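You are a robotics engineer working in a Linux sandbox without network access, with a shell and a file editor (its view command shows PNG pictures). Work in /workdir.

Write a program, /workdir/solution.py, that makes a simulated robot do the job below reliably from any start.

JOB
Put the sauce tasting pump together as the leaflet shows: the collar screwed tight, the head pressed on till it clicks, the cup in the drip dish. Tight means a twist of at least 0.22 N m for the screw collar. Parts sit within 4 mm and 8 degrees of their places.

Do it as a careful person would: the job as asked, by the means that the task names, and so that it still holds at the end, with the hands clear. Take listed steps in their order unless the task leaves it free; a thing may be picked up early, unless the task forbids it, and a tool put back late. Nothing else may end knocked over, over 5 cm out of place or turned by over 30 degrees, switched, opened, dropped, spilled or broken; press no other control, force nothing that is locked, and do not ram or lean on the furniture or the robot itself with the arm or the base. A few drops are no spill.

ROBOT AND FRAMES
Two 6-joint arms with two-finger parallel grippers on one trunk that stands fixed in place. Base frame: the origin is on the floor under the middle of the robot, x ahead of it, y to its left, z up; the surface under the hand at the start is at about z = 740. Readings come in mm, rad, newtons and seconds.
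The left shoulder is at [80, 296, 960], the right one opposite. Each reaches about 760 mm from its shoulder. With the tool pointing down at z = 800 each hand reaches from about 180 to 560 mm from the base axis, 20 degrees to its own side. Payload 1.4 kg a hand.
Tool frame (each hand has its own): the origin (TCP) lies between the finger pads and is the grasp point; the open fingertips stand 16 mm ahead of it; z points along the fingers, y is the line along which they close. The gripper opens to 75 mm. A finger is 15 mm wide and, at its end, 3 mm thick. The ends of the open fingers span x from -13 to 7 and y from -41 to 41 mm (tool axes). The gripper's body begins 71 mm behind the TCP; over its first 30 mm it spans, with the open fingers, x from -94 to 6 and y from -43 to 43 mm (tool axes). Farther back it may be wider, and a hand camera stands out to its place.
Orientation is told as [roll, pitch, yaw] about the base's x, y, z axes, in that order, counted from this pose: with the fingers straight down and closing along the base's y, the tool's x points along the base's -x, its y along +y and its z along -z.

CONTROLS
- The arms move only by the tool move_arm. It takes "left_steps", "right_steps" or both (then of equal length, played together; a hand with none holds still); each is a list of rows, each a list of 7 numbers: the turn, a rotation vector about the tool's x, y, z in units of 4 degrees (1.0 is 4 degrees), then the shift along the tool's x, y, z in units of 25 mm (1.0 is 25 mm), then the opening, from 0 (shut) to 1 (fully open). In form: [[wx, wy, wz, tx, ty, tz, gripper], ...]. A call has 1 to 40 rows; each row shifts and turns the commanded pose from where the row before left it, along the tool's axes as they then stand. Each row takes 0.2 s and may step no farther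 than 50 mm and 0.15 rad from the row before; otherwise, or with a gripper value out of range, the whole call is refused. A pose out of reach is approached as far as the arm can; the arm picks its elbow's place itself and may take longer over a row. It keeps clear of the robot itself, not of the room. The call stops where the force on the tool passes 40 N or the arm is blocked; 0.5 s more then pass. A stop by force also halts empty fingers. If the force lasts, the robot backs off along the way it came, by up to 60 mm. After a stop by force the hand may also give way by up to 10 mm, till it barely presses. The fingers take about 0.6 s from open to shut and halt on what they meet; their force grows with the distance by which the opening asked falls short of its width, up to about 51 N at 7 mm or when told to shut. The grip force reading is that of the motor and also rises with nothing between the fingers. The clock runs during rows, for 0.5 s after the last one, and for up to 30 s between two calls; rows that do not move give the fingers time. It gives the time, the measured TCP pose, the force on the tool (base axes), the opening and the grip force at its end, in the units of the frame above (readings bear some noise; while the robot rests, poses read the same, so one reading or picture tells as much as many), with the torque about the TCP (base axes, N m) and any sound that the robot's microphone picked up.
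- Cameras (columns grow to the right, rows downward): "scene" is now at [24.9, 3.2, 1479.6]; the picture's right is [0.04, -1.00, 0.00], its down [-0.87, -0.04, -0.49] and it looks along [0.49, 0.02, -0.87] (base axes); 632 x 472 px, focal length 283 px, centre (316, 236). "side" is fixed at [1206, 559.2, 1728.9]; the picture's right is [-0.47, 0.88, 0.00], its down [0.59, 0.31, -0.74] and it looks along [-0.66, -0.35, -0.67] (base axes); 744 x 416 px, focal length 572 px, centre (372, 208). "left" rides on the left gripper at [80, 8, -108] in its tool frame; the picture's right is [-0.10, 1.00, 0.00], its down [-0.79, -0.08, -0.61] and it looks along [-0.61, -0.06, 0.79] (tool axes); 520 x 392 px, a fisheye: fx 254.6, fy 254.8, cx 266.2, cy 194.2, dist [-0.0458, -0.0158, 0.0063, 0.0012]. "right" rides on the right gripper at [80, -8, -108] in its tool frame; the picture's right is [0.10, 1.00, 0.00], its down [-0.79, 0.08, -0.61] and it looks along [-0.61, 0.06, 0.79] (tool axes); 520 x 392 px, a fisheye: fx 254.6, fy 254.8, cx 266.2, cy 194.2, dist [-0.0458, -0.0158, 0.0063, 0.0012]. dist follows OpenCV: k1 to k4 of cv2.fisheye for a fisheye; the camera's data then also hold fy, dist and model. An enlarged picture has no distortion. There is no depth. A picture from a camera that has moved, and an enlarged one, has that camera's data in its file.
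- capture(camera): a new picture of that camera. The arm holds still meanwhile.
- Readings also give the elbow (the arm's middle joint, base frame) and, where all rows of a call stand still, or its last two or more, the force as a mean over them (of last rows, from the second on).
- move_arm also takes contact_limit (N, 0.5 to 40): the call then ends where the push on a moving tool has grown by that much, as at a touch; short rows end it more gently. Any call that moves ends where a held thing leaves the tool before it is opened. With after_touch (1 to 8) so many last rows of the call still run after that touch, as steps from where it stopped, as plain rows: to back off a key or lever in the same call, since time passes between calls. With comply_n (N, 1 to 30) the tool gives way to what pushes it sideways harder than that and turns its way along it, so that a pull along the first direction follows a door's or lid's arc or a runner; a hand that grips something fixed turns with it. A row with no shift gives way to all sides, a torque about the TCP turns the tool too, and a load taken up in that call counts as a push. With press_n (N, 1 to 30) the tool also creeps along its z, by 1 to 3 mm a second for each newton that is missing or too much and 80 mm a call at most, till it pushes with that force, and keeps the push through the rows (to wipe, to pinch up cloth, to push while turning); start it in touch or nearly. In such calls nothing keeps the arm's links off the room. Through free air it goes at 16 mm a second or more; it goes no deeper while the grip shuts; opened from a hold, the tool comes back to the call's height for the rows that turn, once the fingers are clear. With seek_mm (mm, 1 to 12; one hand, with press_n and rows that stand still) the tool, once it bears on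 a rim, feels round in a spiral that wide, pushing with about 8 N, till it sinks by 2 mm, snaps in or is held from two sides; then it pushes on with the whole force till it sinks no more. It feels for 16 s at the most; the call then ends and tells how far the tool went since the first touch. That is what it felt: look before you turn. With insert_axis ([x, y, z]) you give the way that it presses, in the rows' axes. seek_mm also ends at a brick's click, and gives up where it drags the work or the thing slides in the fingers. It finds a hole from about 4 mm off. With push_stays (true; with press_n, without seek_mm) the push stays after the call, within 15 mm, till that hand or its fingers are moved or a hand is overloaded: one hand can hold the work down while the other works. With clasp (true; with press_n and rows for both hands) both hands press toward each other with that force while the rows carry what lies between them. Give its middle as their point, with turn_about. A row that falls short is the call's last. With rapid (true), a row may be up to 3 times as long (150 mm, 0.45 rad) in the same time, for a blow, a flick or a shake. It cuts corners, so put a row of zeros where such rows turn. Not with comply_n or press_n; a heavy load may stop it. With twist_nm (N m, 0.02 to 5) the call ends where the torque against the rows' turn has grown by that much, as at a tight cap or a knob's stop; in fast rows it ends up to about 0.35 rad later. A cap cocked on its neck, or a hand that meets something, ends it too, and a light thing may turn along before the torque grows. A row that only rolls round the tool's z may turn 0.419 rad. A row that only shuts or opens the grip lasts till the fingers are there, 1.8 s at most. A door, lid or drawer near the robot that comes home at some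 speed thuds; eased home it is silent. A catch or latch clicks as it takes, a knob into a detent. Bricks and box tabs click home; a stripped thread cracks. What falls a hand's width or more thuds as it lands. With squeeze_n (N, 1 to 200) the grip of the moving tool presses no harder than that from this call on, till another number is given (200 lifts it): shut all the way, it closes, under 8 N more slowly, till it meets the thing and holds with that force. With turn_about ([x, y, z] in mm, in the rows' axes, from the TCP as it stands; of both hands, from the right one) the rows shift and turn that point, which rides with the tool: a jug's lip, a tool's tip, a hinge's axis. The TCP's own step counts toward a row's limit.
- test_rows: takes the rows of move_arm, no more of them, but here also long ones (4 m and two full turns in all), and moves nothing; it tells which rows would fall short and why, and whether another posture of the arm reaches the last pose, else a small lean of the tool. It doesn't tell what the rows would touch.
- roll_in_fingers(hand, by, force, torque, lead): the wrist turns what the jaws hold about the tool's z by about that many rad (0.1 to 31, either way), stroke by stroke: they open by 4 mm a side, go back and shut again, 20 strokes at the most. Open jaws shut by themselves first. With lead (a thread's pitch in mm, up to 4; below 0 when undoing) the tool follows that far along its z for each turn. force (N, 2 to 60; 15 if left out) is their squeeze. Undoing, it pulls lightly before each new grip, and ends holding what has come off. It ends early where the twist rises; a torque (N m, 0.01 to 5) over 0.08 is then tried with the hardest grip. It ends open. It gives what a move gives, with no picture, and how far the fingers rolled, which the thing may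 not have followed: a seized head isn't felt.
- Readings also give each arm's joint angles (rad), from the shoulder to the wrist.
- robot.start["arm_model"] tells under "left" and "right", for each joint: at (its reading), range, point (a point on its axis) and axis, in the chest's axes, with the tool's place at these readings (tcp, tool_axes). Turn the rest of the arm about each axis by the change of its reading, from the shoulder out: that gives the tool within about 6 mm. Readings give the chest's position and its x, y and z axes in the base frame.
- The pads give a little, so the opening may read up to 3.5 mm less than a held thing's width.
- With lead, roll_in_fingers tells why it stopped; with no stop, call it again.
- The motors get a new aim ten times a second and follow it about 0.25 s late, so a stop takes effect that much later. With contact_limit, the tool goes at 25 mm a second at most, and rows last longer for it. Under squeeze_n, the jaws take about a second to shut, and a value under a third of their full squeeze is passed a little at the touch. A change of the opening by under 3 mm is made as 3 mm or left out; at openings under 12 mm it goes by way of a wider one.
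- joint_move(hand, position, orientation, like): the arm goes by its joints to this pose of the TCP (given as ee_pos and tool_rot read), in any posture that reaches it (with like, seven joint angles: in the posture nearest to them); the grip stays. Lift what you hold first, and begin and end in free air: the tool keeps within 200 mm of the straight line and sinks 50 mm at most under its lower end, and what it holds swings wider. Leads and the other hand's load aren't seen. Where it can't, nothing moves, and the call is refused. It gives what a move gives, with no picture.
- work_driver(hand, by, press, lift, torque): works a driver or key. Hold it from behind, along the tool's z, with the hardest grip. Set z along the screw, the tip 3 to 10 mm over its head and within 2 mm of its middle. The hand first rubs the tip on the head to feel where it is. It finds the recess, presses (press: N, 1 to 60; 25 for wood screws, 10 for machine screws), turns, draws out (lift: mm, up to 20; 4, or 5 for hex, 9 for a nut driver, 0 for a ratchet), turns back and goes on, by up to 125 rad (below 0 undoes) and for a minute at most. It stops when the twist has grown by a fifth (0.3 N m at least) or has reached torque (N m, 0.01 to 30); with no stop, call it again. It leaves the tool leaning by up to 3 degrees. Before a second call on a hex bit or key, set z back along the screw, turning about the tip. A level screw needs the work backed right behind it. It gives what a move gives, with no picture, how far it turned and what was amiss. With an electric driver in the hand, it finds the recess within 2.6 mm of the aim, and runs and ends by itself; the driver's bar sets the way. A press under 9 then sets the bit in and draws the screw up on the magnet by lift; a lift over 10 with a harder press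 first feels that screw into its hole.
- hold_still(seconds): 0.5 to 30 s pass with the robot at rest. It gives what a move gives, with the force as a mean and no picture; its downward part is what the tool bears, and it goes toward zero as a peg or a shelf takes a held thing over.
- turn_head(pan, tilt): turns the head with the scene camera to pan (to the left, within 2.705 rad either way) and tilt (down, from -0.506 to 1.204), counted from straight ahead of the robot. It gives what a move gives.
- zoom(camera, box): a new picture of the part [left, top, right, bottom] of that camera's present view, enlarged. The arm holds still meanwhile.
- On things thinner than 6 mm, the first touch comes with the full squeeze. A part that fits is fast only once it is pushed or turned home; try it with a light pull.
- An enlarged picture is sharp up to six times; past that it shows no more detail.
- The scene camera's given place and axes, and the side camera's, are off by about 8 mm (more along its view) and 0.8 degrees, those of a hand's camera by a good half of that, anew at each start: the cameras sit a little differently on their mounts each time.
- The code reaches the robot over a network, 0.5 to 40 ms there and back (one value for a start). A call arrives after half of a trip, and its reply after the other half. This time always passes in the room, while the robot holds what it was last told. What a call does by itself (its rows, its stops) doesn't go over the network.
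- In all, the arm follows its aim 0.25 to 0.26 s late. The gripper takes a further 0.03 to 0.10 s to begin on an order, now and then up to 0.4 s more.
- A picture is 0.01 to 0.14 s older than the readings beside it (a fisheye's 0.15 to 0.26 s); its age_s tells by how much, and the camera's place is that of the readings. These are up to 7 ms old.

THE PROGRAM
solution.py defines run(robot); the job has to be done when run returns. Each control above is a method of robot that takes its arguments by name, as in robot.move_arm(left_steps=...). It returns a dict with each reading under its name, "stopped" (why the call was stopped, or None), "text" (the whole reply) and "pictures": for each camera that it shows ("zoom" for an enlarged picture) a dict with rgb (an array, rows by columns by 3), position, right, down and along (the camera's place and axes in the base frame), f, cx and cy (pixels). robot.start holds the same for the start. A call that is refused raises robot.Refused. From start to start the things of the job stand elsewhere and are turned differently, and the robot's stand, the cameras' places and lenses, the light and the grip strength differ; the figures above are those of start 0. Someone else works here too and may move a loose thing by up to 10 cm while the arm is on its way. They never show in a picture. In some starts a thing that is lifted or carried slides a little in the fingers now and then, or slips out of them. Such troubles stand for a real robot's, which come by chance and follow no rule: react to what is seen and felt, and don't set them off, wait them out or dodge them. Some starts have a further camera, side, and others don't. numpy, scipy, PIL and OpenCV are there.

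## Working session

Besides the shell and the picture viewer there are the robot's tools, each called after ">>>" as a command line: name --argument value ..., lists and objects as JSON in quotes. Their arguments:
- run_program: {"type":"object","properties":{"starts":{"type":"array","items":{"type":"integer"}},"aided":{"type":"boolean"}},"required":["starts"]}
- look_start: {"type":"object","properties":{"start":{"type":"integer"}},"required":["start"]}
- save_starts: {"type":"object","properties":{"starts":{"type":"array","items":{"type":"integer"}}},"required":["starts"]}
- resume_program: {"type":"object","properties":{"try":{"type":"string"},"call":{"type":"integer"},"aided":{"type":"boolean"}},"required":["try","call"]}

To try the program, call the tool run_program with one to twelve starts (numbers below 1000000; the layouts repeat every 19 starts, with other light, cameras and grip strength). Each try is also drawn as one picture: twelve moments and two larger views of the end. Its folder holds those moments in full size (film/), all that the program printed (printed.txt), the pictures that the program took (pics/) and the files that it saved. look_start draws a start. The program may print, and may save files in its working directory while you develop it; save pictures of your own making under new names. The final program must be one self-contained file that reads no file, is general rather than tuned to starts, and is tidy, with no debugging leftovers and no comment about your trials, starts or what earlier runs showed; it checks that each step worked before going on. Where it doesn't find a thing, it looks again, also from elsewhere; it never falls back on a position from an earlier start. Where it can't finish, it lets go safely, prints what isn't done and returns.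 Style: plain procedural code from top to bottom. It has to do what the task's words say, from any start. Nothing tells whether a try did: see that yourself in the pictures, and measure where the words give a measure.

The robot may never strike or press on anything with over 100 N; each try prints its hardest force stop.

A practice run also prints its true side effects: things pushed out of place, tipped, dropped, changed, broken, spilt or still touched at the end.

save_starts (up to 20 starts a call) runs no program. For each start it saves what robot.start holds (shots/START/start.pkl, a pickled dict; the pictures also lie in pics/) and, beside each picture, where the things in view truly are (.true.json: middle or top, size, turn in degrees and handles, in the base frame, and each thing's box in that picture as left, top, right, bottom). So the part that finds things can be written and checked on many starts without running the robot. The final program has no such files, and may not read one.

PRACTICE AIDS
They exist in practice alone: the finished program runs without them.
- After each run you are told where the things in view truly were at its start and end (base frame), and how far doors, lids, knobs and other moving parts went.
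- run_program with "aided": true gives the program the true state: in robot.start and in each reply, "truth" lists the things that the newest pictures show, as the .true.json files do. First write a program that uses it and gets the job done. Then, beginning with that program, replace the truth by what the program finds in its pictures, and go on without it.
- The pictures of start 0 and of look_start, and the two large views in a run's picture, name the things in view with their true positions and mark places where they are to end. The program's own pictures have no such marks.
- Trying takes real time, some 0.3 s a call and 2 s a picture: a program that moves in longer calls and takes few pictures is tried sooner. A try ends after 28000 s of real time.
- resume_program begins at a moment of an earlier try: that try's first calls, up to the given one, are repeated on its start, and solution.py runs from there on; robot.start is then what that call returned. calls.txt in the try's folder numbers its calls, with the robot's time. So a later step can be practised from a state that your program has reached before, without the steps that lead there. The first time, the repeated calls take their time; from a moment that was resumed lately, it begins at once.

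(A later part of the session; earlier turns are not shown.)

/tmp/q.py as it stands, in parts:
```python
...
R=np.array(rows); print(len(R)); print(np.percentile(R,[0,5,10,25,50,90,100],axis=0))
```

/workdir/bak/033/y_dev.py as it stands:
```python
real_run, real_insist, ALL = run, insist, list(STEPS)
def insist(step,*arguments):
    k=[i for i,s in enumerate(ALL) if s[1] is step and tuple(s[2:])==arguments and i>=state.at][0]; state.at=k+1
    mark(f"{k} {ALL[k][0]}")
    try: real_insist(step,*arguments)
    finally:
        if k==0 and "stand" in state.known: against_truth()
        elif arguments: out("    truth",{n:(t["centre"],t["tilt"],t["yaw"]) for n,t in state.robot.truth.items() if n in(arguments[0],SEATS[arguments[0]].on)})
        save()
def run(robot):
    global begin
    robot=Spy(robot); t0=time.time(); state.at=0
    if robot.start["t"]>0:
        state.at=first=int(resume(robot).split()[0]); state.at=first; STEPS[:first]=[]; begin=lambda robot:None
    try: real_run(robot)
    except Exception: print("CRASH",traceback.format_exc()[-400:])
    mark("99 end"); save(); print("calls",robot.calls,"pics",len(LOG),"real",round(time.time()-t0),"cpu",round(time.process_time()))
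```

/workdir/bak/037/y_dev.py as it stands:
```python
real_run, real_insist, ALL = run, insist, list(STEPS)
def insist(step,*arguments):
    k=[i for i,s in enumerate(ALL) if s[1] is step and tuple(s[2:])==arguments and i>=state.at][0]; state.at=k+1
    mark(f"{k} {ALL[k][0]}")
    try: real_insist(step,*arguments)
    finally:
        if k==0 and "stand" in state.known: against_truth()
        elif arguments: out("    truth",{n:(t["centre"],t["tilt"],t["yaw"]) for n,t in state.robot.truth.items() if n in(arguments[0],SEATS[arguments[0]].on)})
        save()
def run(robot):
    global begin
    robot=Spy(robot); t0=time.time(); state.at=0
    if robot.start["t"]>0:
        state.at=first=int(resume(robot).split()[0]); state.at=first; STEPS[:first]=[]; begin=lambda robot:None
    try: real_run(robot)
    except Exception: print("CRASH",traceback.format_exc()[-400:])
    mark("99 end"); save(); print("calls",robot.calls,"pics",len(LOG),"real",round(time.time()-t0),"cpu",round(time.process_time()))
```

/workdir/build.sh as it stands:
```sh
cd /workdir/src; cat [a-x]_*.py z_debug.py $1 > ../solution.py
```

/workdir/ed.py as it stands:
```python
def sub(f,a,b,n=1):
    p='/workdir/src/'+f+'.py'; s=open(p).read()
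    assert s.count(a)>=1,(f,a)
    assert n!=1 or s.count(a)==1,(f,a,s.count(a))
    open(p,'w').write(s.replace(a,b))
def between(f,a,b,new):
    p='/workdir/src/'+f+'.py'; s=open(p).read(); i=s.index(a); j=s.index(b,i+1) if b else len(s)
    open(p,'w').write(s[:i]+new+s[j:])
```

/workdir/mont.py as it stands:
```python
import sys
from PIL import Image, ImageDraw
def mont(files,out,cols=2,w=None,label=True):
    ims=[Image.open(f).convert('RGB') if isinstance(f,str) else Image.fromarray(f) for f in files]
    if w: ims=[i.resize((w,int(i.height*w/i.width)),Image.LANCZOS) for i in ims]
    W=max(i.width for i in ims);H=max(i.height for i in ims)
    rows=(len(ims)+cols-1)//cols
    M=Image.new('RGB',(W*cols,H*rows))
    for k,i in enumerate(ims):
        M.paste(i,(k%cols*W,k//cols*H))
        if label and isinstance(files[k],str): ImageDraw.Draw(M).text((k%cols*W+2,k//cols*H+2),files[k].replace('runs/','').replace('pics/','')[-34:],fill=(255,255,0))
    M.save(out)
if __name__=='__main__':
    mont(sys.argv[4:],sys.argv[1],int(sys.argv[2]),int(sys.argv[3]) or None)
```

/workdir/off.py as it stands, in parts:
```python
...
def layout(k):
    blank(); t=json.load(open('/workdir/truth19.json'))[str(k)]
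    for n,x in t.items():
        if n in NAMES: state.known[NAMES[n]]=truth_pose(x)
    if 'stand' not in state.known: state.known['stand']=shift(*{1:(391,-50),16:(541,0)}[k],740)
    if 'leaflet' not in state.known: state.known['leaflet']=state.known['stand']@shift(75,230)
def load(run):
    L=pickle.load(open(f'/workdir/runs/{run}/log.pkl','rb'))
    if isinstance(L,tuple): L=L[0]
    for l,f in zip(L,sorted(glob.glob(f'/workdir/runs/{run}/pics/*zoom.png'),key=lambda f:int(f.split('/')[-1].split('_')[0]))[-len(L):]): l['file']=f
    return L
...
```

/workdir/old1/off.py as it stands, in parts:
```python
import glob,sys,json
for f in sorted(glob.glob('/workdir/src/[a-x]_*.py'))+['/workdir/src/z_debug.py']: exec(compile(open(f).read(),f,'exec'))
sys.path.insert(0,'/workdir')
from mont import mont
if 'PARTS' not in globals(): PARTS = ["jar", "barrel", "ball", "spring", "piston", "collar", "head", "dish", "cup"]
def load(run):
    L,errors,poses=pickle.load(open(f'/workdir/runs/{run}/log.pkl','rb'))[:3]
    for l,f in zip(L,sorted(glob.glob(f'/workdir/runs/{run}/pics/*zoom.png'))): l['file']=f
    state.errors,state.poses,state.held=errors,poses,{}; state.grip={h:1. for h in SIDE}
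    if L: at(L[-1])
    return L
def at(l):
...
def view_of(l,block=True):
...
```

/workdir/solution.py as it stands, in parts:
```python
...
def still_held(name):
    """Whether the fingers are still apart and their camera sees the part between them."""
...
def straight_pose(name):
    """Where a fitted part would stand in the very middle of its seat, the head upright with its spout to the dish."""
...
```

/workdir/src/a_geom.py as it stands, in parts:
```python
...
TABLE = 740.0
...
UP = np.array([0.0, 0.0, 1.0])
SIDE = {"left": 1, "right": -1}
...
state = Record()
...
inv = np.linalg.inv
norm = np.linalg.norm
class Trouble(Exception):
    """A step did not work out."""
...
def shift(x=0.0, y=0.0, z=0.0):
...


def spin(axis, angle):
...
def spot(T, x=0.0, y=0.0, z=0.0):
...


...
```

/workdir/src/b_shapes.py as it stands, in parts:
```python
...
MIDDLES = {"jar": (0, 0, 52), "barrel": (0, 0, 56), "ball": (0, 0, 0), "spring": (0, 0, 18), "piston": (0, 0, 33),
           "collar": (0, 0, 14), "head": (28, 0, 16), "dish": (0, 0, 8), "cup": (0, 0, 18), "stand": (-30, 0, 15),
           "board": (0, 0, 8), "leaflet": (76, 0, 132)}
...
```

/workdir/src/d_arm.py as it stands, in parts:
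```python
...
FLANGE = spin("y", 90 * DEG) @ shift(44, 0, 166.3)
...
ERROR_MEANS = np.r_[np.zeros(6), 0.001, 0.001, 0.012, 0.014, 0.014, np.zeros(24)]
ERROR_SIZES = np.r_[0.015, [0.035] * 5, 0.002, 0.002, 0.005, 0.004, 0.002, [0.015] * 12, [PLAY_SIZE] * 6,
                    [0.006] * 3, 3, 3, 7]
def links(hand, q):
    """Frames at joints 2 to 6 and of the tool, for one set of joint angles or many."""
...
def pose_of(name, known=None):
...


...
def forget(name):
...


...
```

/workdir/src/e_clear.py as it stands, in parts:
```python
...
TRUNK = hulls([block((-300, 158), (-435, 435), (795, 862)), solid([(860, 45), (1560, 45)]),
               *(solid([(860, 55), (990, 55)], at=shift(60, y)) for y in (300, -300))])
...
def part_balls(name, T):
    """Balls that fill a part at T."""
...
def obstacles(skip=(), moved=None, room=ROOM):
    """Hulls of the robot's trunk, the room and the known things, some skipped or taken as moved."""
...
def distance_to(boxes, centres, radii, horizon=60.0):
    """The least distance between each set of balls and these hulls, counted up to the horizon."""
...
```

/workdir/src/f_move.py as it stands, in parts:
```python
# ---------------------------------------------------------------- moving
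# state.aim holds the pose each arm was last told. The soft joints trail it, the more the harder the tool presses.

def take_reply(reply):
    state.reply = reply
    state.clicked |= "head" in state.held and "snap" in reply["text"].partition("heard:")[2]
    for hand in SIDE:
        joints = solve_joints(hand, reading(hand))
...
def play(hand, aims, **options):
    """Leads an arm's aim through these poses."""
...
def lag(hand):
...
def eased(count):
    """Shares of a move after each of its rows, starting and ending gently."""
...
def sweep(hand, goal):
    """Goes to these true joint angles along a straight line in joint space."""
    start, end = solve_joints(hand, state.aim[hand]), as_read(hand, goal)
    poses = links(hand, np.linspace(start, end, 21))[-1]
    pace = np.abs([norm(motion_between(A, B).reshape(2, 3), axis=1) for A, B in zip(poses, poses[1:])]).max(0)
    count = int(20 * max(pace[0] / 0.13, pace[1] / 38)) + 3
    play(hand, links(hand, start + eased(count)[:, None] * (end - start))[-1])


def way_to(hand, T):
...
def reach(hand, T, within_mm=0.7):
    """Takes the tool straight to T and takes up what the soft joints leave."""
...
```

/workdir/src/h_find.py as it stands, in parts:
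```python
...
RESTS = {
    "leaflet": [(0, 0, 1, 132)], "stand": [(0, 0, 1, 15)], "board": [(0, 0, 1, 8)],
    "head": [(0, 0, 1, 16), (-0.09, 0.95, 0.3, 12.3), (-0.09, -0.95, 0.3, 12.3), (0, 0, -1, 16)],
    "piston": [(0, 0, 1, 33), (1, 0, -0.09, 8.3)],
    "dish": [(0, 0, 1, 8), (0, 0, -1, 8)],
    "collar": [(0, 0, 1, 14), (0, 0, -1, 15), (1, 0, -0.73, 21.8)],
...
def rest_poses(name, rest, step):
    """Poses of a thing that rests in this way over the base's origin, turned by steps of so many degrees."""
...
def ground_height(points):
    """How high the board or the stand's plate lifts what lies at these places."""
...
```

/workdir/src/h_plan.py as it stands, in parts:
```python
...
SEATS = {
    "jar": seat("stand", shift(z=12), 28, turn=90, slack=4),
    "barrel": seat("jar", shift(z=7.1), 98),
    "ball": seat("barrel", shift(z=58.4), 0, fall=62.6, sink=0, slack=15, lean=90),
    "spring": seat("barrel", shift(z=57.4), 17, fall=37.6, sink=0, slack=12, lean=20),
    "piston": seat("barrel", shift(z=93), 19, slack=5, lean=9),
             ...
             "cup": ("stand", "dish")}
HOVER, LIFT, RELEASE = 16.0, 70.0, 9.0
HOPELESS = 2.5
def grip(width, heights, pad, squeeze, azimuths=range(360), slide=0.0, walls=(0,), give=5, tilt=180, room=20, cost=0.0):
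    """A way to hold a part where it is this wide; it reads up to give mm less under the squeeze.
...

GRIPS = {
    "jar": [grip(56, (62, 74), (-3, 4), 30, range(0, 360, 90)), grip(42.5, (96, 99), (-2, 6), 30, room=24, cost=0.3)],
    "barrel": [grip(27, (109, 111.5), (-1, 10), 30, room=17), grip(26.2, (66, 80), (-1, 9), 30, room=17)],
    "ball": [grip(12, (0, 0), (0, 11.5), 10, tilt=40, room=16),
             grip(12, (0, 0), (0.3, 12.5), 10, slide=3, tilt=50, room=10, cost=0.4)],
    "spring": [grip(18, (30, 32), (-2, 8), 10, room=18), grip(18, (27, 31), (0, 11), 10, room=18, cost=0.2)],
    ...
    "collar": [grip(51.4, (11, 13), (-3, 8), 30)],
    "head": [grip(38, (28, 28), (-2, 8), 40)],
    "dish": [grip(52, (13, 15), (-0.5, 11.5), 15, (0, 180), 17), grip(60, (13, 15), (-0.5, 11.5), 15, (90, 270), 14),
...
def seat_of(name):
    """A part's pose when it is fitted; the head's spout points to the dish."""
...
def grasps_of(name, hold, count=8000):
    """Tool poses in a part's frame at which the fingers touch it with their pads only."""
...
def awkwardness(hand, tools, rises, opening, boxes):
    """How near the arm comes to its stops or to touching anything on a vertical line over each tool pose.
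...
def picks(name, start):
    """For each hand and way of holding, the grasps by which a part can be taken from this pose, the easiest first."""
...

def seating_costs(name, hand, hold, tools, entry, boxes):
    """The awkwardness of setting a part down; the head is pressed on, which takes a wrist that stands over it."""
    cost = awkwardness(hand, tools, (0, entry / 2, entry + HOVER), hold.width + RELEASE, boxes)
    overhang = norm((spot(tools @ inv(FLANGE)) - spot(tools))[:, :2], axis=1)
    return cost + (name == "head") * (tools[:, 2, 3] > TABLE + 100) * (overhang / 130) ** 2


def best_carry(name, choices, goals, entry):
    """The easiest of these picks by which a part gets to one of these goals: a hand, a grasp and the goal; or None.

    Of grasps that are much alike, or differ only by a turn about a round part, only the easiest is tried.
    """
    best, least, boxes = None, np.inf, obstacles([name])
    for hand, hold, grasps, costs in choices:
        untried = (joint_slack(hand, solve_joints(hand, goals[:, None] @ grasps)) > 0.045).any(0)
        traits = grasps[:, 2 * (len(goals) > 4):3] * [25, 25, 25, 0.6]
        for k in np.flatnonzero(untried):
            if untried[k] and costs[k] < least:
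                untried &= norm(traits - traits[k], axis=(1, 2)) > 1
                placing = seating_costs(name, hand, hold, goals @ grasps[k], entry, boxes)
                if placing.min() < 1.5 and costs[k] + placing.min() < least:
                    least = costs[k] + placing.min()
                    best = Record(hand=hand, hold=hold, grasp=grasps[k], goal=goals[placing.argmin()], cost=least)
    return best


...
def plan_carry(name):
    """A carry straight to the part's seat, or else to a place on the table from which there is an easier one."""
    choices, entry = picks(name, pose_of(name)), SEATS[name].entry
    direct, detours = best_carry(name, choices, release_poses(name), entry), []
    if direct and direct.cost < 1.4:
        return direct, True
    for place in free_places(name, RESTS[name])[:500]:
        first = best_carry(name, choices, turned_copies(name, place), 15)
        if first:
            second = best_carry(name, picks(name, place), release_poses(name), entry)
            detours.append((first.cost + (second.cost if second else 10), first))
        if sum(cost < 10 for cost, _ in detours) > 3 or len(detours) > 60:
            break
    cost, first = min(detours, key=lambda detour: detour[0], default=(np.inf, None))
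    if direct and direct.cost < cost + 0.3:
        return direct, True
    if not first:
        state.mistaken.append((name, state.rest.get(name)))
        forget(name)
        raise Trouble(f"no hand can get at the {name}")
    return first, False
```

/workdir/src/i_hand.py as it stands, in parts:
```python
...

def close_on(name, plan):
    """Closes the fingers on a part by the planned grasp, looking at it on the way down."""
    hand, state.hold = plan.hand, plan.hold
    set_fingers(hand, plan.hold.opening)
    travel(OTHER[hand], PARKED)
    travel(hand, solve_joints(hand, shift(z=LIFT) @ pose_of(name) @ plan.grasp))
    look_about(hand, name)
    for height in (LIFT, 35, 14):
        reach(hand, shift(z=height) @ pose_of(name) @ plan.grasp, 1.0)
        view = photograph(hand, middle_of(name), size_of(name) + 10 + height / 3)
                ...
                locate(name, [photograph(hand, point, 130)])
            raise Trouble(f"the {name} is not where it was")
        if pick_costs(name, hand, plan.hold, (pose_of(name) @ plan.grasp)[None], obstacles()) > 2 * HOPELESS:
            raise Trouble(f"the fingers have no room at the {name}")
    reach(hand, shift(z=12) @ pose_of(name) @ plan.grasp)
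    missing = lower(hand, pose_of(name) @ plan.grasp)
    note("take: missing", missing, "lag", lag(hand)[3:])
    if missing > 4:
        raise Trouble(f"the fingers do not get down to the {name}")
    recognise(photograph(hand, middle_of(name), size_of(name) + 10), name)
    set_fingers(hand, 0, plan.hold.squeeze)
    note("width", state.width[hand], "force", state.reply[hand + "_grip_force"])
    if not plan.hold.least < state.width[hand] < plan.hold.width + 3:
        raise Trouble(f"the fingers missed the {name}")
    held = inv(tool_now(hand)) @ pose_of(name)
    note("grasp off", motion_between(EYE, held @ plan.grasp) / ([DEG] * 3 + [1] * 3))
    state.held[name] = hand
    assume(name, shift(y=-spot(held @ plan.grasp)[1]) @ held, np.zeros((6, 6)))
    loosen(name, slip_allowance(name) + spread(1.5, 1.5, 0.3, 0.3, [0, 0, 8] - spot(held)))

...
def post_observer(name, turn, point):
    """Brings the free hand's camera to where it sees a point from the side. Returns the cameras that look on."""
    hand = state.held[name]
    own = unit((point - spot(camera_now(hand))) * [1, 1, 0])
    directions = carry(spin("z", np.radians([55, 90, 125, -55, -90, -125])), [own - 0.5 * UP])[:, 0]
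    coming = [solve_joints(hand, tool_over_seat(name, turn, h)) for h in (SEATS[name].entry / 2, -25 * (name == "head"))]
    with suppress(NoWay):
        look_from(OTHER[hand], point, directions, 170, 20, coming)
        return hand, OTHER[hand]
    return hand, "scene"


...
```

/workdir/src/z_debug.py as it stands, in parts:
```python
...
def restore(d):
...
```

View /workdir/m.png

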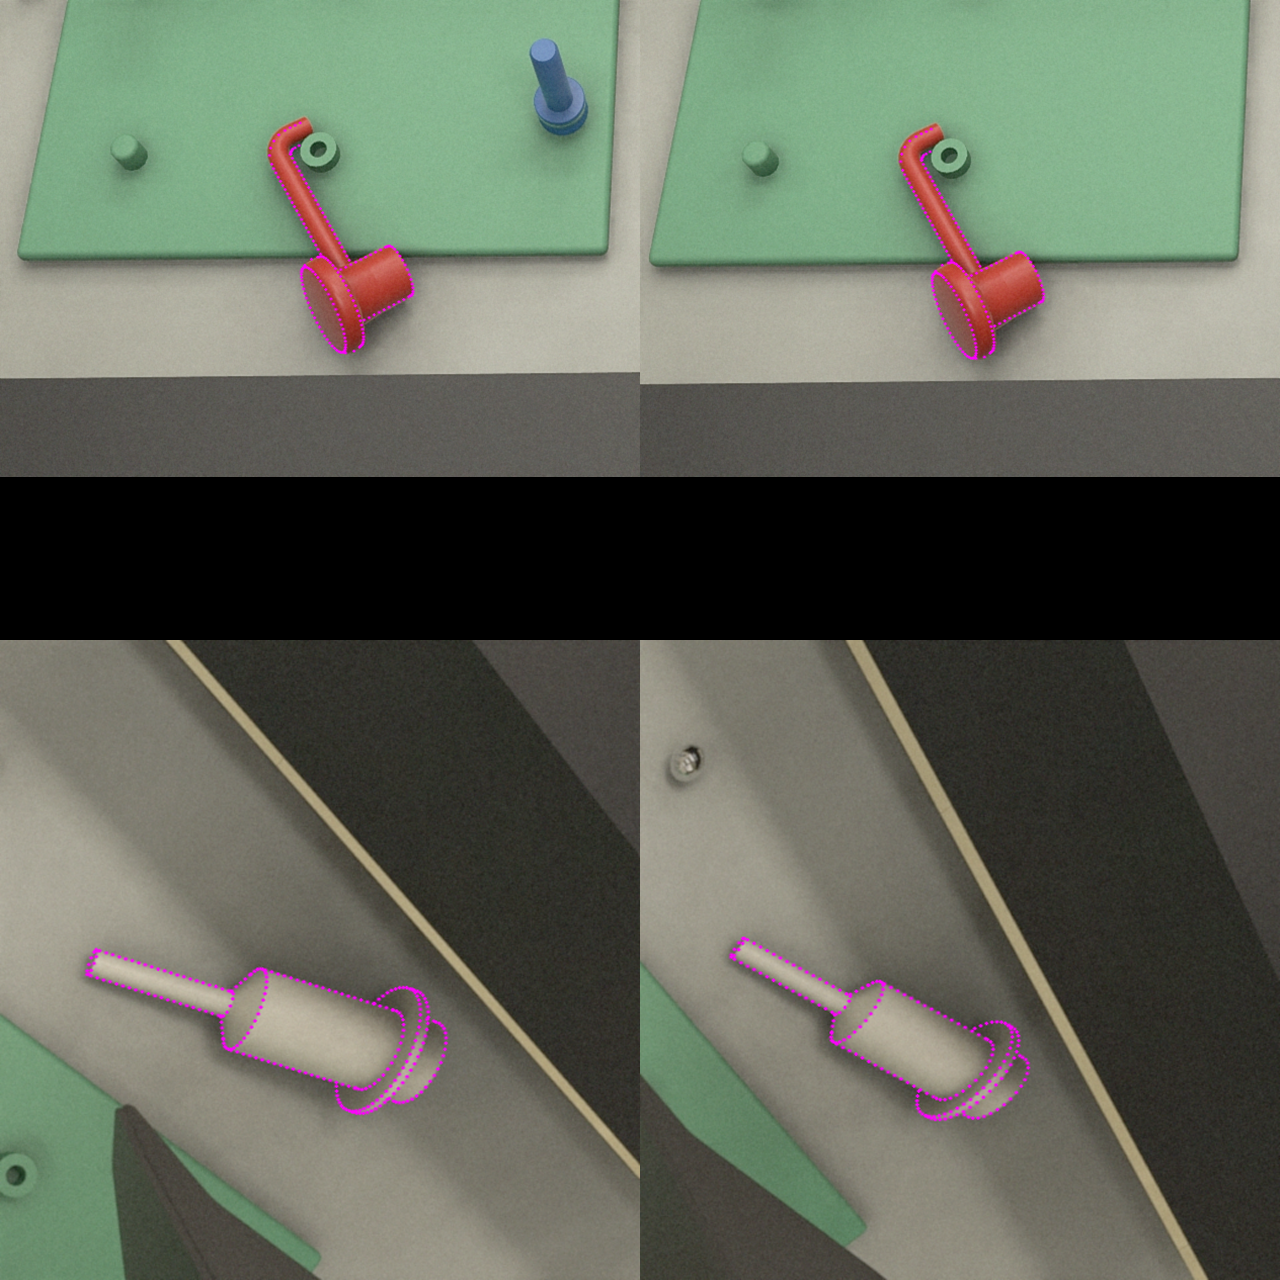

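```bash
cd /workdir; python - <<'E'
from ed import *
sub('h_plan','''    "barrel": [grip(27, (109, 111.5), (-1, 10), 30, room=17), grip(26.2, (66, 80), (-1, 9), 30, room=17)],''',
'''    "barrel": [grip(27, (109, 111.5), (-1, 10), 30, room=17), grip(26.2, (66, 80), (-1, 9), 30, room=17),
               grip(8, (30, 40), (0, 11.5), 30, cost=0.5)],''')
sub('h_plan','''    "head": [grip(38, (28, 28), (-2, 8), 40)],''','''    "head": [grip(38, (28, 28), (-2, 8), 40), grip(21, (3, 9), (0, 10.5), 30, room=16, cost=0.7)],''')
sub('f_move','''    play(hand, links(hand, start + eased(count)[:, None] * (end - start))[-1])
''','''    play(hand, links(hand, start + eased(count)[:, None] * (end - start))[-1])
    state.aim[hand] = shift(*(FREE_LAG - lag(hand)[3:]) / 2) @ state.aim[hand]
''')
sub('f_move','''# state.aim holds the pose each arm was last told. The soft joints trail it, the more the harder the tool presses.
''','''# state.aim holds the pose each arm was last told. The soft joints trail it, the more the harder the tool presses.
# In free air they trail it only by their sag, which keeps the reckoning of the aim from drifting.

FREE_LAG = 1.2 * UP

''')
sub('i_hand','''        close_on(name, plan)
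        reach(plan.hand, straight_pose''','''        plan.grasp = shift(z=2.5 * (name == "barrel")) @ plan.grasp
        close_on(name, plan)
        reach(plan.hand, straight_pose''')
sub('i_hand','''        raise Trouble(f"the fingers do not get down to the {name}")
''','''        raise Trouble(f"the fingers do not get down to the {name}")
    if missing < -1.5:
        reach(hand, pose_of(name) @ plan.grasp, 1.0)
''')
E
python /tmp/un.py 2>&1 | grep -E "^\[|^037"; cat > /tmp/rp.py <<'E'
exec(open('/workdir/off.py').read())
import collections
seed=int(sys.argv[1]); R=np.random.default_rng(seed); N=int(sys.argv[2]); names=sys.argv[3:] or list(SEATS)
for name in names:
  for ri,rest in enumerate(RESTS[name]):
    bad=[]; n=0
    while n<(N if ri==0 else N//3):
        k=R.integers(19); layout(k)
        if 'board' not in state.known: continue
        for h in SIDE: state.known[h]=ERROR_MEANS+ERROR_SIZES*R.normal(size=35)*0.8
        for m in SEATS:
            if m==name: break
            state.known[m]=seat_of(m); state.fitted.append(m)
        s=spot(pose_of('stand')); p=np.array([s[0]+R.uniform(-200,175),s[1]+R.uniform(-400,420),0])
        T=shift(*p)@spin('z',R.uniform(0,6.3))@rest_poses(name,rest,360)[0]; T=shift(z=ground_height(spot(T,*MIDDLES[name])[None])[0])@T
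        b=part_balls(name,T); forget(name)
        boxes=[x for x in obstacles() if not (x[1][2]<6 and x[1][0]>70 and x[1][1]>100 and x[1][1]<120)]
        if distance_to(boxes,b[:,:3],b[:,3])<8 or (b[:,0]-b[:,3]).min()<s[0]-225: continue
        state.known[name]=T; n+=1
        ch=picks(name,T)
        if not any(len(c) for *_,c in ch): bad.append((k,*np.round(spot(T,*MIDDLES[name])[:2]).astype(int).tolist(),int(distance_to(boxes[len(TRUNK):],b[:,:3],b[:,3]))))
    print(name,ri,len(bad),'/',n,[tuple(map(int,x)) for x in bad[:7]],flush=True)
E
(python /tmp/rp.py 1 90 jar barrel ball spring > /tmp/r0.txt & python /tmp/rp.py 2 90 piston collar head dish cup > /tmp/r1.txt; wait); cat /tmp/r0.txt /tmp/r1.txt
```

```text
037_start86 head [240.2  189.68 758.19] [-0.53  0.79  0.3 ] [ 0.83  0.56 -0.03] board [319.93 196.66 740.43]
[('left', 38, 0, array([], dtype=float64)), ('right', 38, 0, array([], dtype=float64)), ('left', 21, 15, array([1.36])), ('right', 21, 1, array([2.94]))]
037_start89 barrel [193.73 246.42 756.47] [-0.38  0.91  0.14] [ 0.03 -0.14  0.99] board [326.24 221.72 739.99]
[('left', 27, 0, array([], dtype=float64)), ('right', 27, 0, array([], dtype=float64)), ('left', 26.2, 0, array([], dtype=float64)), ('right', 26.2, 0, array([], dtype=float64)), ('left', 8, 28, array([0.76])), ('right', 8, 5, array([1.43]))]
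Still running in the background as job /tmp/bash_jobs.1000/da4d657dc0a5 (pid 9287).
```

```bash
sleep 120; cat /tmp/r0.txt /tmp/r1.txt
```

```text
jar 0 0 / 90 []
jar 1 1 / 30 [(16, 686, -378, 60)]
jar 2 0 / 30 []
barrel 0 2 / 90 [(16, 665, -113, 26), (3, 513, 79, 9)]
barrel 1 0 / 30 []
ball 0 0 / 90 []
spring 0 0 / 90 []
spring 1 0 / 30 []
piston 0 0 / 90 []
piston 1 2 / 30 [(0, 508, 392, 25), (10, 541, -83, 16)]
collar 0 0 / 90 []
collar 1 0 / 30 []
collar 2 0 / 30 []
head 0 0 / 90 []
head 1 9 / 30 [(0, 659, -212, 60), (12, 291, 27, 24), (10, 210, 194, 39), (3, 559, 30, 43), (13, 239, -118, 38), (11, 323, -323, 54), (16, 647, -225, 40)]
head 2 2 / 30 [(18, 303, -282, 60), (17, 610, -188, 60)]
head 3 0 / 30 []
```

```bash
cat /tmp/r1.txt | tail -6; kill -- -$(cat /tmp/bash_jobs.1000/da4d657dc0a5/pid) 2>/dev/null; cd /workdir; python - <<'E'
from ed import *
sub('h_plan','''    "head": [grip(38, (28, 28), (-2, 8), 40), grip(21, (3, 9), (0, 10.5), 30, room=16, cost=0.7)],''',
'''    "head": [grip(38, (28, 28), (-2, 8), 40),
             grip(21, (2, 6), (0, 10.5), 30, [*range(78, 102), *range(258, 282)], room=16, cost=0.5)],''')
between('h_plan','def seating_costs(','def best_carry(','''def seating_costs(name, hand, hold, tools, entry, boxes):
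    """The awkwardness of setting a part down; the head is pressed on, which takes a wrist that stands over it."""
    pressed = name == "head" and tools[0, 2, 3] > TABLE + 100
    cost = awkwardness(hand, tools, (-STROKE * pressed, entry / 2, entry + HOVER), hold.width + RELEASE, boxes)
    return cost + pressed * (norm((spot(tools @ inv(FLANGE)) - spot(tools))[:, :2], axis=1) / 130) ** 2


''')
sub('h_plan','HOVER, LIFT, RELEASE = 16.0, 70.0, 9.0','HOVER, LIFT, RELEASE, STROKE = 16.0, 70.0, 9.0, 25.0')
sub('i_hand','-25 * (name == "head"))]','-STROKE * (name == "head"))]')
E
cat > /tmp/un2.py <<'E'
exec(open('/workdir/off.py').read())
def st(run,name,call):
    L=load(run); l=[l for l in L if l['call']<=call and name in l['state']['known']][-1]; restore(l['state']); return l,L
tilt=lambda T:int(np.degrees(np.arccos(-T[2,2]))*np.sign(-T[2,0]))
def chain(name):
    o=[]
    for i in range(4):
        t0=time.time()
        try: b,d=plan_carry(name)
        except Trouble: o.append('NONE'); break
        o.append(f"{b.hand[0]}{b.hold.width:.0f} {b.cost:.2f} {tilt(pose_of(name)@b.grasp)}/{tilt(b.goal@b.grasp)} {np.round(spot(b.goal)[:2])} up{b.goal[2,2]:.1f} {time.time()-t0:.0f}s")
        if d: o.append('ok'); break
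        state.known[name]=b.goal
    return o
if __name__=='__main__':
  for run,name,call in (('037_start86','head',1017),('037_start89','barrel',216)):
    l,L=st(run,name,call); print(name,chain(name))
E
python /tmp/un2.py; (python /tmp/rp.py 1 30 head > /tmp/r0.txt & timeout 200 python /tmp/rp.py 2 45 dish cup > /tmp/r1.txt; wait); cat /tmp/r0.txt /tmp/r1.txt
```

```text
collar 1 0 / 30 []
collar 2 0 / 30 []
head 0 0 / 90 []
head 1 9 / 30 [(0, 659, -212, 60), (12, 291, 27, 24), (10, 210, 194, 39), (3, 559, 30, 43), (13, 239, -118, 38), (11, 323, -323, 54), (16, 647, -225, 40)]
head 2 2 / 30 [(18, 303, -282, 60), (17, 610, -188, 60)]
head 3 0 / 30 []
head ['l21 2.00 -13/-11 [ 280. -169.] up0.3 59s', 'r21 0.98 0/0 [ 362. -278.] up0.3 87s', 'r21 0.96 0/0 [ 344. -207.] up0.3 111s', 'r21 0.96 0/0 [ 370. -259.] up0.3 94s']
barrel ['r8 1.83 45/46 [ 369. -198.] up0.2 4s', 'r27 0.65 5/85 [387.  -2.] up1.0 0s', 'ok']
head 0 0 / 30 []
head 1 0 / 10 []
head 2 0 / 10 []
head 3 0 / 10 []
dish 0 0 / 45 []
```

```bash
cd /workdir; python - <<'E'
from ed import *
sub('h_plan','''    "head": [grip(38, (28, 28), (-2, 8), 40),
             grip(21, (2, 6), (0, 10.5), 30, [*range(78, 102), *range(258, 282)], room=16, cost=0.5)],''',
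'''    "head": [grip(38, (28, 28), (-2, 8), 40), grip(38, (29, 31), (0, 11.5), 40, ALONG_SPOUT, room=14, cost=0.5),
             grip(21, (2, 6), (0, 10.5), 30, ALONG_SPOUT, room=16, cost=0.8)],''')
sub('h_plan','GRIPS = {\n','ALONG_SPOUT = [*range(78, 102), *range(258, 282)]\nGRIPS = {\n')
E
cat > /tmp/un3.py <<'E'
__name__='x'
exec(open('/tmp/un2.py').read())
G=grasps_of('head',GRIPS['head'][1]); a=np.degrees(np.arctan2(G[:,2,0],-G[:,2,2])); print(len(G),np.histogram(a,np.arange(-180,181,20))[0])
l,L=st('037_start86','head',1017); print([(h,g.width,len(c),np.round(c[:1],2)) for h,g,G,c in picks('head',pose_of('head'))]); print(chain('head'))
E
timeout 400 python /tmp/un3.py
```

```text
1682 [  0   0   6  45  53  40  87 241 472 407 250  71   9   1   0   0   0   0]
[('left', 38, 0, array([], dtype=float64)), ('right', 38, 0, array([], dtype=float64)), ('left', 38, 0, array([], dtype=float64)), ('right', 38, 0, array([], dtype=float64)), ('left', 21, 220, array([1.39])), ('right', 21, 36, array([2.71]))]
['r21 3.42 -26/-26 [ 275. -255.] up0.3 46s', 'r38 1.01 -21/51 [ 363. -238.] up1.0 14s', 'r38 0.06 18/18 [386. -52.] up1.0 2s', 'ok']
```

```bash
cd /workdir; python - <<'E'
from ed import *
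sub('h_plan','''            detours.append((first.cost + (second.cost if second else 10), first))
        if sum(cost < 10 for cost, _ in detours) > 3 or len(detours) > 60:
            break
    cost, first = min(detours, key=lambda detour: detour[0], default=(np.inf, None))
''','''            detours.append((first.cost + (second.cost if second else HOPELESS), first, bool(second)))
        if sum(leads_on for *_, leads_on in detours) > 3 or len(detours) > 40:
            break
    cost, first, _ = min(detours, key=lambda detour: detour[0], default=(np.inf, None, False))
''')
E
timeout 500 python /tmp/un3.py; cat /tmp/r1.txt
```

```text
1682 [  0   0   6  45  53  40  87 241 472 407 250  71   9   1   0   0   0   0]
[('left', 38, 0, array([], dtype=float64)), ('right', 38, 0, array([], dtype=float64)), ('left', 38, 0, array([], dtype=float64)), ('right', 38, 0, array([], dtype=float64)), ('left', 21, 220, array([1.39])), ('right', 21, 36, array([2.71]))]
['l21 1.71 -14/-13 [ 302. -187.] up0.3 45s', 'r38 0.99 -22/50 [ 363. -238.] up1.0 14s', 'r38 0.06 18/18 [386. -52.] up1.0 2s', 'ok']
dish 0 0 / 45 []
```

```bash
cd /workdir; python - <<'E'
from ed import *
sub('i_hand','''        close_on(name, plan)
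        reach(plan.hand, straight_pose(name) @ inv(state.known[name]), 0.4)
''','''        close_on(name, plan)
        for _ in range(2):
            if still_held(name):
                reach(plan.hand, straight_pose(name) @ inv(state.known[name]), 0.4)
''')
E
sh build.sh y_dev.py; python -c "import ast;ast.parse(open('solution.py').read())"; mkdir -p bak/038; cp src/*.py bak/038/
```

```text
(no output)
```

>>> run_program --starts '[105,108,92,93,94,95,96,97]' --aided true

```text
start 105: the program ran to its end; ended at 2246 s after 1130 calls; force stops 0; side effects: none; picture: runs/038_start105/film.png
truly, at the start (base frame, mm): square pump jar middle [385.0, -275.0, 792.0], turned 171.0 degrees; pump barrel middle [426.0, 308.0, 753.0], turned -123.0 degrees; valve ball middle [354.0, 329.0, 746.0], turned -30.0 degrees; pump spring middle [370.0, 51.0, 758.0], turned -119.0 degrees; pump piston middle [292.0, 100.0, 781.0], turned -78.0 degrees; drip dish middle [369.0, -409.0, 748.0], turned -36.0 degrees; tasting cup middle [505.0, -211.0, 758.0], turned 39.0 degrees; screw collar middle [605.0, -195.0, 754.0], turned 134.0 degrees; pump head middle [242.0, 188.0, 756.0], turned 122.0 degrees; drying board middle [320.0, 195.0, 767.0], turned -90.0 degrees; pump stand middle [358.0, -50.0, 760.0], turned -90.0 degrees; pump leaflet middle [558.0, 163.0, 873.0], turned -89.0 degrees
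truly, at the end (base frame, mm): square pump jar middle [373.0, -50.0, 805.0], turned 90.0 degrees; pump barrel middle [426.0, 308.0, 753.0], turned -123.0 degrees; valve ball middle [354.0, 329.0, 746.0], turned -30.0 degrees; pump spring middle [370.0, 51.0, 758.0], turned -119.0 degrees; pump piston middle [292.0, 100.0, 781.0], turned -78.0 degrees; drip dish middle [369.0, -409.0, 748.0], turned -36.0 degrees; tasting cup middle [505.0, -211.0, 758.0], turned 39.0 degrees; screw collar middle [605.0, -195.0, 754.0], turned 134.0 degrees; pump head middle [242.0, 188.0, 756.0], turned 122.0 degrees; drying board middle [320.0, 195.0, 767.0], turned -90.0 degrees; pump leaflet middle [558.0, 163.0, 873.0], turned -89.0 degrees
    111 TROUBLE the jar slipped away
    207 TROUBLE the jar is nowhere to be seen
    283 TROUBLE the jar is nowhere to be seen
    359 TROUBLE the jar is nowhere to be seen
    435 TROUBLE the jar is nowhere to be seen
    511 TROUBLE the jar is nowhere to be seen
    590 TROUBLE the jar is nowhere to be seen
    666 TROUBLE the jar is nowhere to be seen
    742 TROUBLE the jar is nowhere to be seen
    820 TROUBLE the jar is nowhere to be seen
    896 TROUBLE the jar is nowhere to be seen
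    974 TROUBLE the jar is nowhere to be seen
    1050 TROUBLE the jar is nowhere to be seen
    1127 TROUBLE the jar is nowhere to be seen
Not done: the jar in the stand (the jar is nowhere to be seen)
Not begun: the barrel in the jar; the ball in the barrel; the spring in the barrel; the piston in the barrel; the barrel in the middle of the jar; the collar on the jar; the collar screwed tight; the head clicked on; the head upright; the dish in its frame; the cup in the dish; the spout over the cup; the cup in the middle of the dish
calls 1130 pics 392 real 1467 cpu 495

start 108: the program ran to its end; ended at 1802 s after 1725 calls; force stops 0; side effects: none; picture: runs/038_start108/film.png
truly, at the start (base frame, mm): square pump jar middle [208.0, -260.0, 792.0], turned 27.0 degrees; pump barrel middle [196.0, 245.0, 753.0], turned 27.0 degrees; valve ball middle [199.0, 128.0, 746.0], turned 92.0 degrees; pump spring middle [362.0, 253.0, 766.0], turned -39.0 degrees; pump piston middle [228.0, 45.0, 773.0], turned -118.0 degrees; drip dish middle [270.0, -363.0, 748.0], turned -24.0 degrees; tasting cup middle [372.0, -323.0, 758.0], turned -139.0 degrees; screw collar middle [221.0, -125.0, 754.0], turned -6.0 degrees; pump head middle [337.0, 435.0, 756.0], turned -90.0 degrees; drying board middle [331.0, 221.0, 767.0], turned -84.0 degrees; pump leaflet middle [566.0, 226.0, 873.0], turned -89.0 degrees; pump stand middle [358.0, 0.0, 760.0], turned -90.0 degrees
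truly, at the end (base frame, mm): square pump jar middle [391.0, 0.0, 802.0], turned 180.0 degrees; pump barrel middle [390.0, 0.0, 813.0], turned 3.0 degrees; valve ball middle [390.0, 0.0, 815.0], turned -91.0 degrees; pump spring middle [390.0, 0.0, 832.0], turned -145.0 degrees; pump piston middle [391.0, 0.0, 883.0], turned -157.0 degrees; drip dish middle [319.0, 0.0, 758.0], turned 90.0 degrees; tasting cup middle [319.0, 0.0, 772.0], turned -127.0 degrees; screw collar middle [391.0, 0.0, 858.0], turned 176.0 degrees; pump head middle [362.0, 0.0, 920.0], turned -90.0 degrees; drying board middle [331.0, 221.0, 767.0], turned -84.0 degrees; pump leaflet middle [566.0, 226.0, 873.0], turned -89.0 degrees
    977 TROUBLE the collar is stuck short of its seat
calls 1725 pics 282 real 1255 cpu 199

start 92: the program ran to its end; ended at 1962 s after 1923 calls; force stops 0; side effects: none; picture: runs/038_start92/film.png
truly, at the start (base frame, mm): square pump jar middle [341.0, -101.0, 792.0], turned -49.0 degrees; pump barrel middle [366.0, 272.0, 756.0], turned 104.0 degrees; valve ball middle [443.0, 394.0, 754.0], turned 171.0 degrees; pump spring middle [368.0, 368.0, 758.0], turned 99.0 degrees; pump piston middle [365.0, 210.0, 748.0], turned 88.0 degrees; drip dish middle [542.0, -277.0, 748.0], turned -15.0 degrees; tasting cup middle [403.0, -249.0, 758.0], turned 8.0 degrees; screw collar middle [499.0, -183.0, 754.0], turned 22.0 degrees; pump head middle [557.0, 373.0, 764.0], turned 16.0 degrees; drying board middle [496.0, 288.0, 767.0], turned -83.0 degrees; pump stand middle [508.0, 0.0, 760.0], turned -90.0 degrees; pump leaflet middle [720.0, 246.0, 873.0], turned -90.0 degrees
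truly, at the end (base frame, mm): square pump jar middle [540.0, 0.0, 802.0], turned 0.0 degrees; pump barrel middle [540.0, 0.0, 813.0], turned 62.0 degrees; valve ball middle [540.0, 0.0, 815.0], turned 74.0 degrees; pump spring middle [540.0, -1.0, 832.0], turned -26.0 degrees; pump piston middle [540.0, 0.0, 883.0], turned 5.0 degrees; drip dish middle [469.0, 1.0, 758.0], turned -90.0 degrees; tasting cup middle [471.0, 0.0, 772.0], turned 13.0 degrees; screw collar middle [540.0, 0.0, 858.0], turned -41.0 degrees; pump head middle [511.0, 0.0, 920.0], turned -90.0 degrees; drying board middle [496.0, 288.0, 767.0], turned -83.0 degrees
    89 TROUBLE the jar is not where it was
calls 1923 pics 308 real 1317 cpu 191

start 93: the program ran to its end; ended at 1753 s after 1665 calls; force stops 0; side effects: none; picture: runs/038_start93/film.png
truly, at the start (base frame, mm): square pump jar middle [330.0, -150.0, 792.0], turned 25.0 degrees; pump barrel middle [277.0, 470.0, 753.0], turned -84.0 degrees; valve ball middle [495.0, 174.0, 746.0], turned 154.0 degrees; pump spring middle [255.0, 174.0, 758.0], turned -118.0 degrees; pump piston middle [263.0, 89.0, 773.0], turned -158.0 degrees; drip dish middle [249.0, -12.0, 748.0], turned 43.0 degrees; tasting cup middle [476.0, -274.0, 758.0], turned 71.0 degrees; screw collar middle [561.0, -195.0, 754.0], turned -118.0 degrees; pump head middle [394.0, 204.0, 762.0], turned 32.0 degrees; pump stand middle [408.0, 50.0, 760.0], turned -90.0 degrees; drying board middle [381.0, 310.0, 767.0], turned -88.0 degrees; pump leaflet middle [614.0, 290.0, 873.0], turned -90.0 degrees
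truly, at the end (base frame, mm): square pump jar middle [441.0, 49.0, 802.0], turned 0.0 degrees; pump barrel middle [440.0, 50.0, 813.0], turned 141.0 degrees; valve ball middle [440.0, 50.0, 815.0], turned -161.0 degrees; pump spring middle [441.0, 49.0, 832.0], turned -45.0 degrees; pump piston middle [441.0, 49.0, 883.0], turned 132.0 degrees; drip dish middle [369.0, 51.0, 758.0], turned -90.0 degrees; tasting cup middle [366.0, 52.0, 772.0], turned 117.0 degrees; screw collar middle [441.0, 49.0, 858.0], turned -81.0 degrees; pump head middle [412.0, 49.0, 920.0], turned -90.0 degrees; drying board middle [381.0, 310.0, 767.0], turned -88.0 degrees; pump leaflet middle [614.0, 290.0, 873.0], turned -90.0 degrees
calls 1665 pics 275 real 1206 cpu 196

start 94: the program ran to its end; ended at 1719 s after 1570 calls; force stops 0; side effects: none; picture: runs/038_start94/film.png
truly, at the start (base frame, mm): square pump jar middle [407.0, -136.0, 792.0], turned 163.0 degrees; pump barrel middle [342.0, 504.0, 753.0], turned 46.0 degrees; valve ball middle [474.0, 386.0, 746.0], turned 180.0 degrees; pump spring middle [326.0, 186.0, 758.0], turned -97.0 degrees; pump piston middle [406.0, 271.0, 781.0], turned -44.0 degrees; drip dish middle [597.0, -138.0, 748.0], turned -172.0 degrees; tasting cup middle [282.0, -71.0, 758.0], turned -96.0 degrees; screw collar middle [469.0, -249.0, 754.0], turned -18.0 degrees; pump head middle [249.0, 81.0, 756.0], turned 40.0 degrees; drying board middle [384.0, 342.0, 767.0], turned -87.0 degrees; pump stand middle [408.0, 50.0, 760.0], turned -90.0 degrees; pump leaflet middle [599.0, 189.0, 873.0], turned -90.0 degrees
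truly, at the end (base frame, mm): square pump jar middle [440.0, 49.0, 802.0], turned 90.0 degrees; pump barrel middle [440.0, 49.0, 813.0], turned -54.0 degrees; pump spring middle [440.0, 50.0, 832.0], turned -58.0 degrees; pump piston middle [439.0, 49.0, 883.0], turned -67.0 degrees; drip dish middle [369.0, 49.0, 758.0], turned -90.0 degrees; tasting cup middle [371.0, 49.0, 772.0], turned 100.0 degrees; screw collar middle [440.0, 49.0, 858.0], turned -70.0 degrees; pump head middle [410.0, 49.0, 920.0], turned -90.0 degrees; drying board middle [384.0, 342.0, 767.0], turned -87.0 degrees; pump leaflet middle [599.0, 189.0, 873.0], turned -90.0 degrees
calls 1570 pics 258 real 1246 cpu 225

start 95: the program ran to its end; ended at 1626 s after 1581 calls; force stops 0; side effects: none; picture: runs/038_start95/film.png
truly, at the start (base frame, mm): square pump jar middle [346.0, -279.0, 792.0], turned 164.0 degrees; pump barrel middle [432.0, 206.0, 761.0], turned 148.0 degrees; valve ball middle [296.0, 395.0, 746.0], turned 151.0 degrees; pump spring middle [536.0, 251.0, 758.0], turned 106.0 degrees; pump piston middle [346.0, 345.0, 781.0], turned -146.0 degrees; drip dish middle [320.0, 47.0, 748.0], turned 77.0 degrees; tasting cup middle [528.0, -211.0, 758.0], turned -43.0 degrees; screw collar middle [654.0, -68.0, 754.0], turned -55.0 degrees; pump head middle [322.0, 196.0, 762.0], turned -109.0 degrees; pump stand middle [458.0, 50.0, 760.0], turned -90.0 degrees; drying board middle [420.0, 295.0, 767.0], turned -90.0 degrees
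truly, at the end (base frame, mm): square pump jar middle [491.0, 49.0, 802.0], turned 90.0 degrees; pump barrel middle [491.0, 49.0, 813.0], turned 9.0 degrees; pump spring middle [491.0, 48.0, 832.0], turned 149.0 degrees; pump piston middle [491.0, 49.0, 883.0], turned -148.0 degrees; drip dish middle [418.0, 50.0, 758.0], turned 90.0 degrees; tasting cup middle [418.0, 50.0, 772.0], turned 26.0 degrees; screw collar middle [491.0, 49.0, 858.0], turned -50.0 degrees; pump head middle [462.0, 49.0, 920.0], turned -90.0 degrees; drying board middle [420.0, 295.0, 767.0], turned -90.0 degrees; pump leaflet middle [668.0, 262.0, 873.0], turned -91.0 degrees
calls 1581 pics 266 real 1154 cpu 172

start 96: the program ran to its end; ended at 2308 s after 1373 calls; force stops 0; side effects: pump ball on the floor; picture: runs/038_start96/film.png
truly, at the start (base frame, mm): square pump jar middle [462.0, -265.0, 792.0], turned 147.0 degrees; pump barrel middle [315.0, 197.0, 761.0], turned 48.0 degrees; valve ball middle [229.0, 81.0, 754.0], turned -109.0 degrees; pump spring middle [449.0, 135.0, 758.0], turned 19.0 degrees; pump piston middle [468.0, 27.0, 773.0], turned -121.0 degrees; drip dish middle [309.0, -334.0, 748.0], turned -25.0 degrees; tasting cup middle [542.0, -381.0, 758.0], turned 57.0 degrees; screw collar middle [570.0, -296.0, 754.0], turned 153.0 degrees; pump head middle [439.0, 338.0, 756.0], turned -174.0 degrees; drying board middle [311.0, 136.0, 767.0], turned -87.0 degrees; pump stand middle [408.0, -100.0, 760.0], turned -90.0 degrees; pump leaflet middle [614.0, 140.0, 873.0], turned -90.0 degrees
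truly, at the end (base frame, mm): square pump jar middle [440.0, -100.0, 802.0], turned -180.0 degrees; pump barrel middle [441.0, -100.0, 813.0], turned 76.0 degrees; valve ball middle [1810.0, 1217.0, 6.0], turned -104.0 degrees; pump spring middle [449.0, 135.0, 758.0], turned 19.0 degrees; pump piston middle [468.0, 27.0, 773.0], turned -121.0 degrees; drip dish middle [309.0, -334.0, 748.0], turned -25.0 degrees; tasting cup middle [542.0, -381.0, 758.0], turned 57.0 degrees; screw collar middle [570.0, -296.0, 754.0], turned 153.0 degrees; pump head middle [439.0, 338.0, 756.0], turned -174.0 degrees
    375 TROUBLE the ball is nowhere to be seen
    455 TROUBLE the ball is nowhere to be seen
    531 TROUBLE the ball is nowhere to be seen
    611 TROUBLE the ball is nowhere to be seen
    687 TROUBLE the ball is nowhere to be seen
    763 TROUBLE the ball is nowhere to be seen
    839 TROUBLE the ball is nowhere to be seen
    915 TROUBLE the ball is nowhere to be seen
    991 TROUBLE the ball is nowhere to be seen
    1067 TROUBLE the ball is nowhere to be seen
    1143 TROUBLE the ball is nowhere to be seen
    1219 TROUBLE the ball is nowhere to be seen
    1295 TROUBLE the ball is nowhere to be seen
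    1371 TROUBLE the ball is nowhere to be seen
Not done: the ball in the barrel (the ball is nowhere to be seen)
Not begun: the spring in the barrel; the piston in the barrel; the barrel in the middle of the jar; the collar on the jar; the collar screwed tight; the head clicked on; the head upright; the dish in its frame; the cup in the dish; the spout over the cup; the cup in the middle of the dish
calls 1373 pics 441 real 1148 cpu 182

start 97: the program ran to its end; ended at 1686 s after 1567 calls; force stops 0; side effects: none; picture: runs/038_start97/film.png
truly, at the start (base frame, mm): square pump jar middle [520.0, -61.0, 792.0], turned -114.0 degrees; pump barrel middle [410.0, 337.0, 753.0], turned -166.0 degrees; valve ball middle [249.0, 118.0, 746.0], turned -176.0 degrees; pump spring middle [209.0, 487.0, 758.0], turned -11.0 degrees; pump piston middle [244.0, -49.0, 773.0], turned 104.0 degrees; drip dish middle [233.0, -149.0, 748.0], turned 48.0 degrees; tasting cup middle [458.0, -203.0, 758.0], turned 176.0 degrees; screw collar middle [218.0, -265.0, 754.0], turned 87.0 degrees; pump head middle [401.0, 166.0, 756.0], turned 92.0 degrees; drying board middle [250.0, 277.0, 767.0], turned -98.0 degrees; pump stand middle [358.0, 50.0, 760.0], turned -90.0 degrees; pump leaflet middle [564.0, 290.0, 873.0], turned -90.0 degrees
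truly, at the end (base frame, mm): square pump jar middle [391.0, 50.0, 802.0], turned -90.0 degrees; pump barrel middle [390.0, 50.0, 813.0], turned 127.0 degrees; valve ball middle [390.0, 50.0, 815.0], turned -55.0 degrees; pump spring middle [390.0, 51.0, 832.0], turned 5.0 degrees; pump piston middle [390.0, 51.0, 883.0], turned -148.0 degrees; drip dish middle [318.0, 51.0, 758.0], turned 90.0 degrees; tasting cup middle [318.0, 51.0, 772.0], turned -103.0 degrees; screw collar middle [391.0, 50.0, 858.0], turned 8.0 degrees; pump head middle [362.0, 50.0, 920.0], turned -90.0 degrees; pump leaflet middle [564.0, 290.0, 873.0], turned -90.0 degrees; drying board middle [250.0, 277.0, 767.0], turned -98.0 degrees
    751 TROUBLE the collar is not where it was
    1292 TROUBLE the dish is stuck short of its seat
calls 1567 pics 276 real 1213 cpu 206
```

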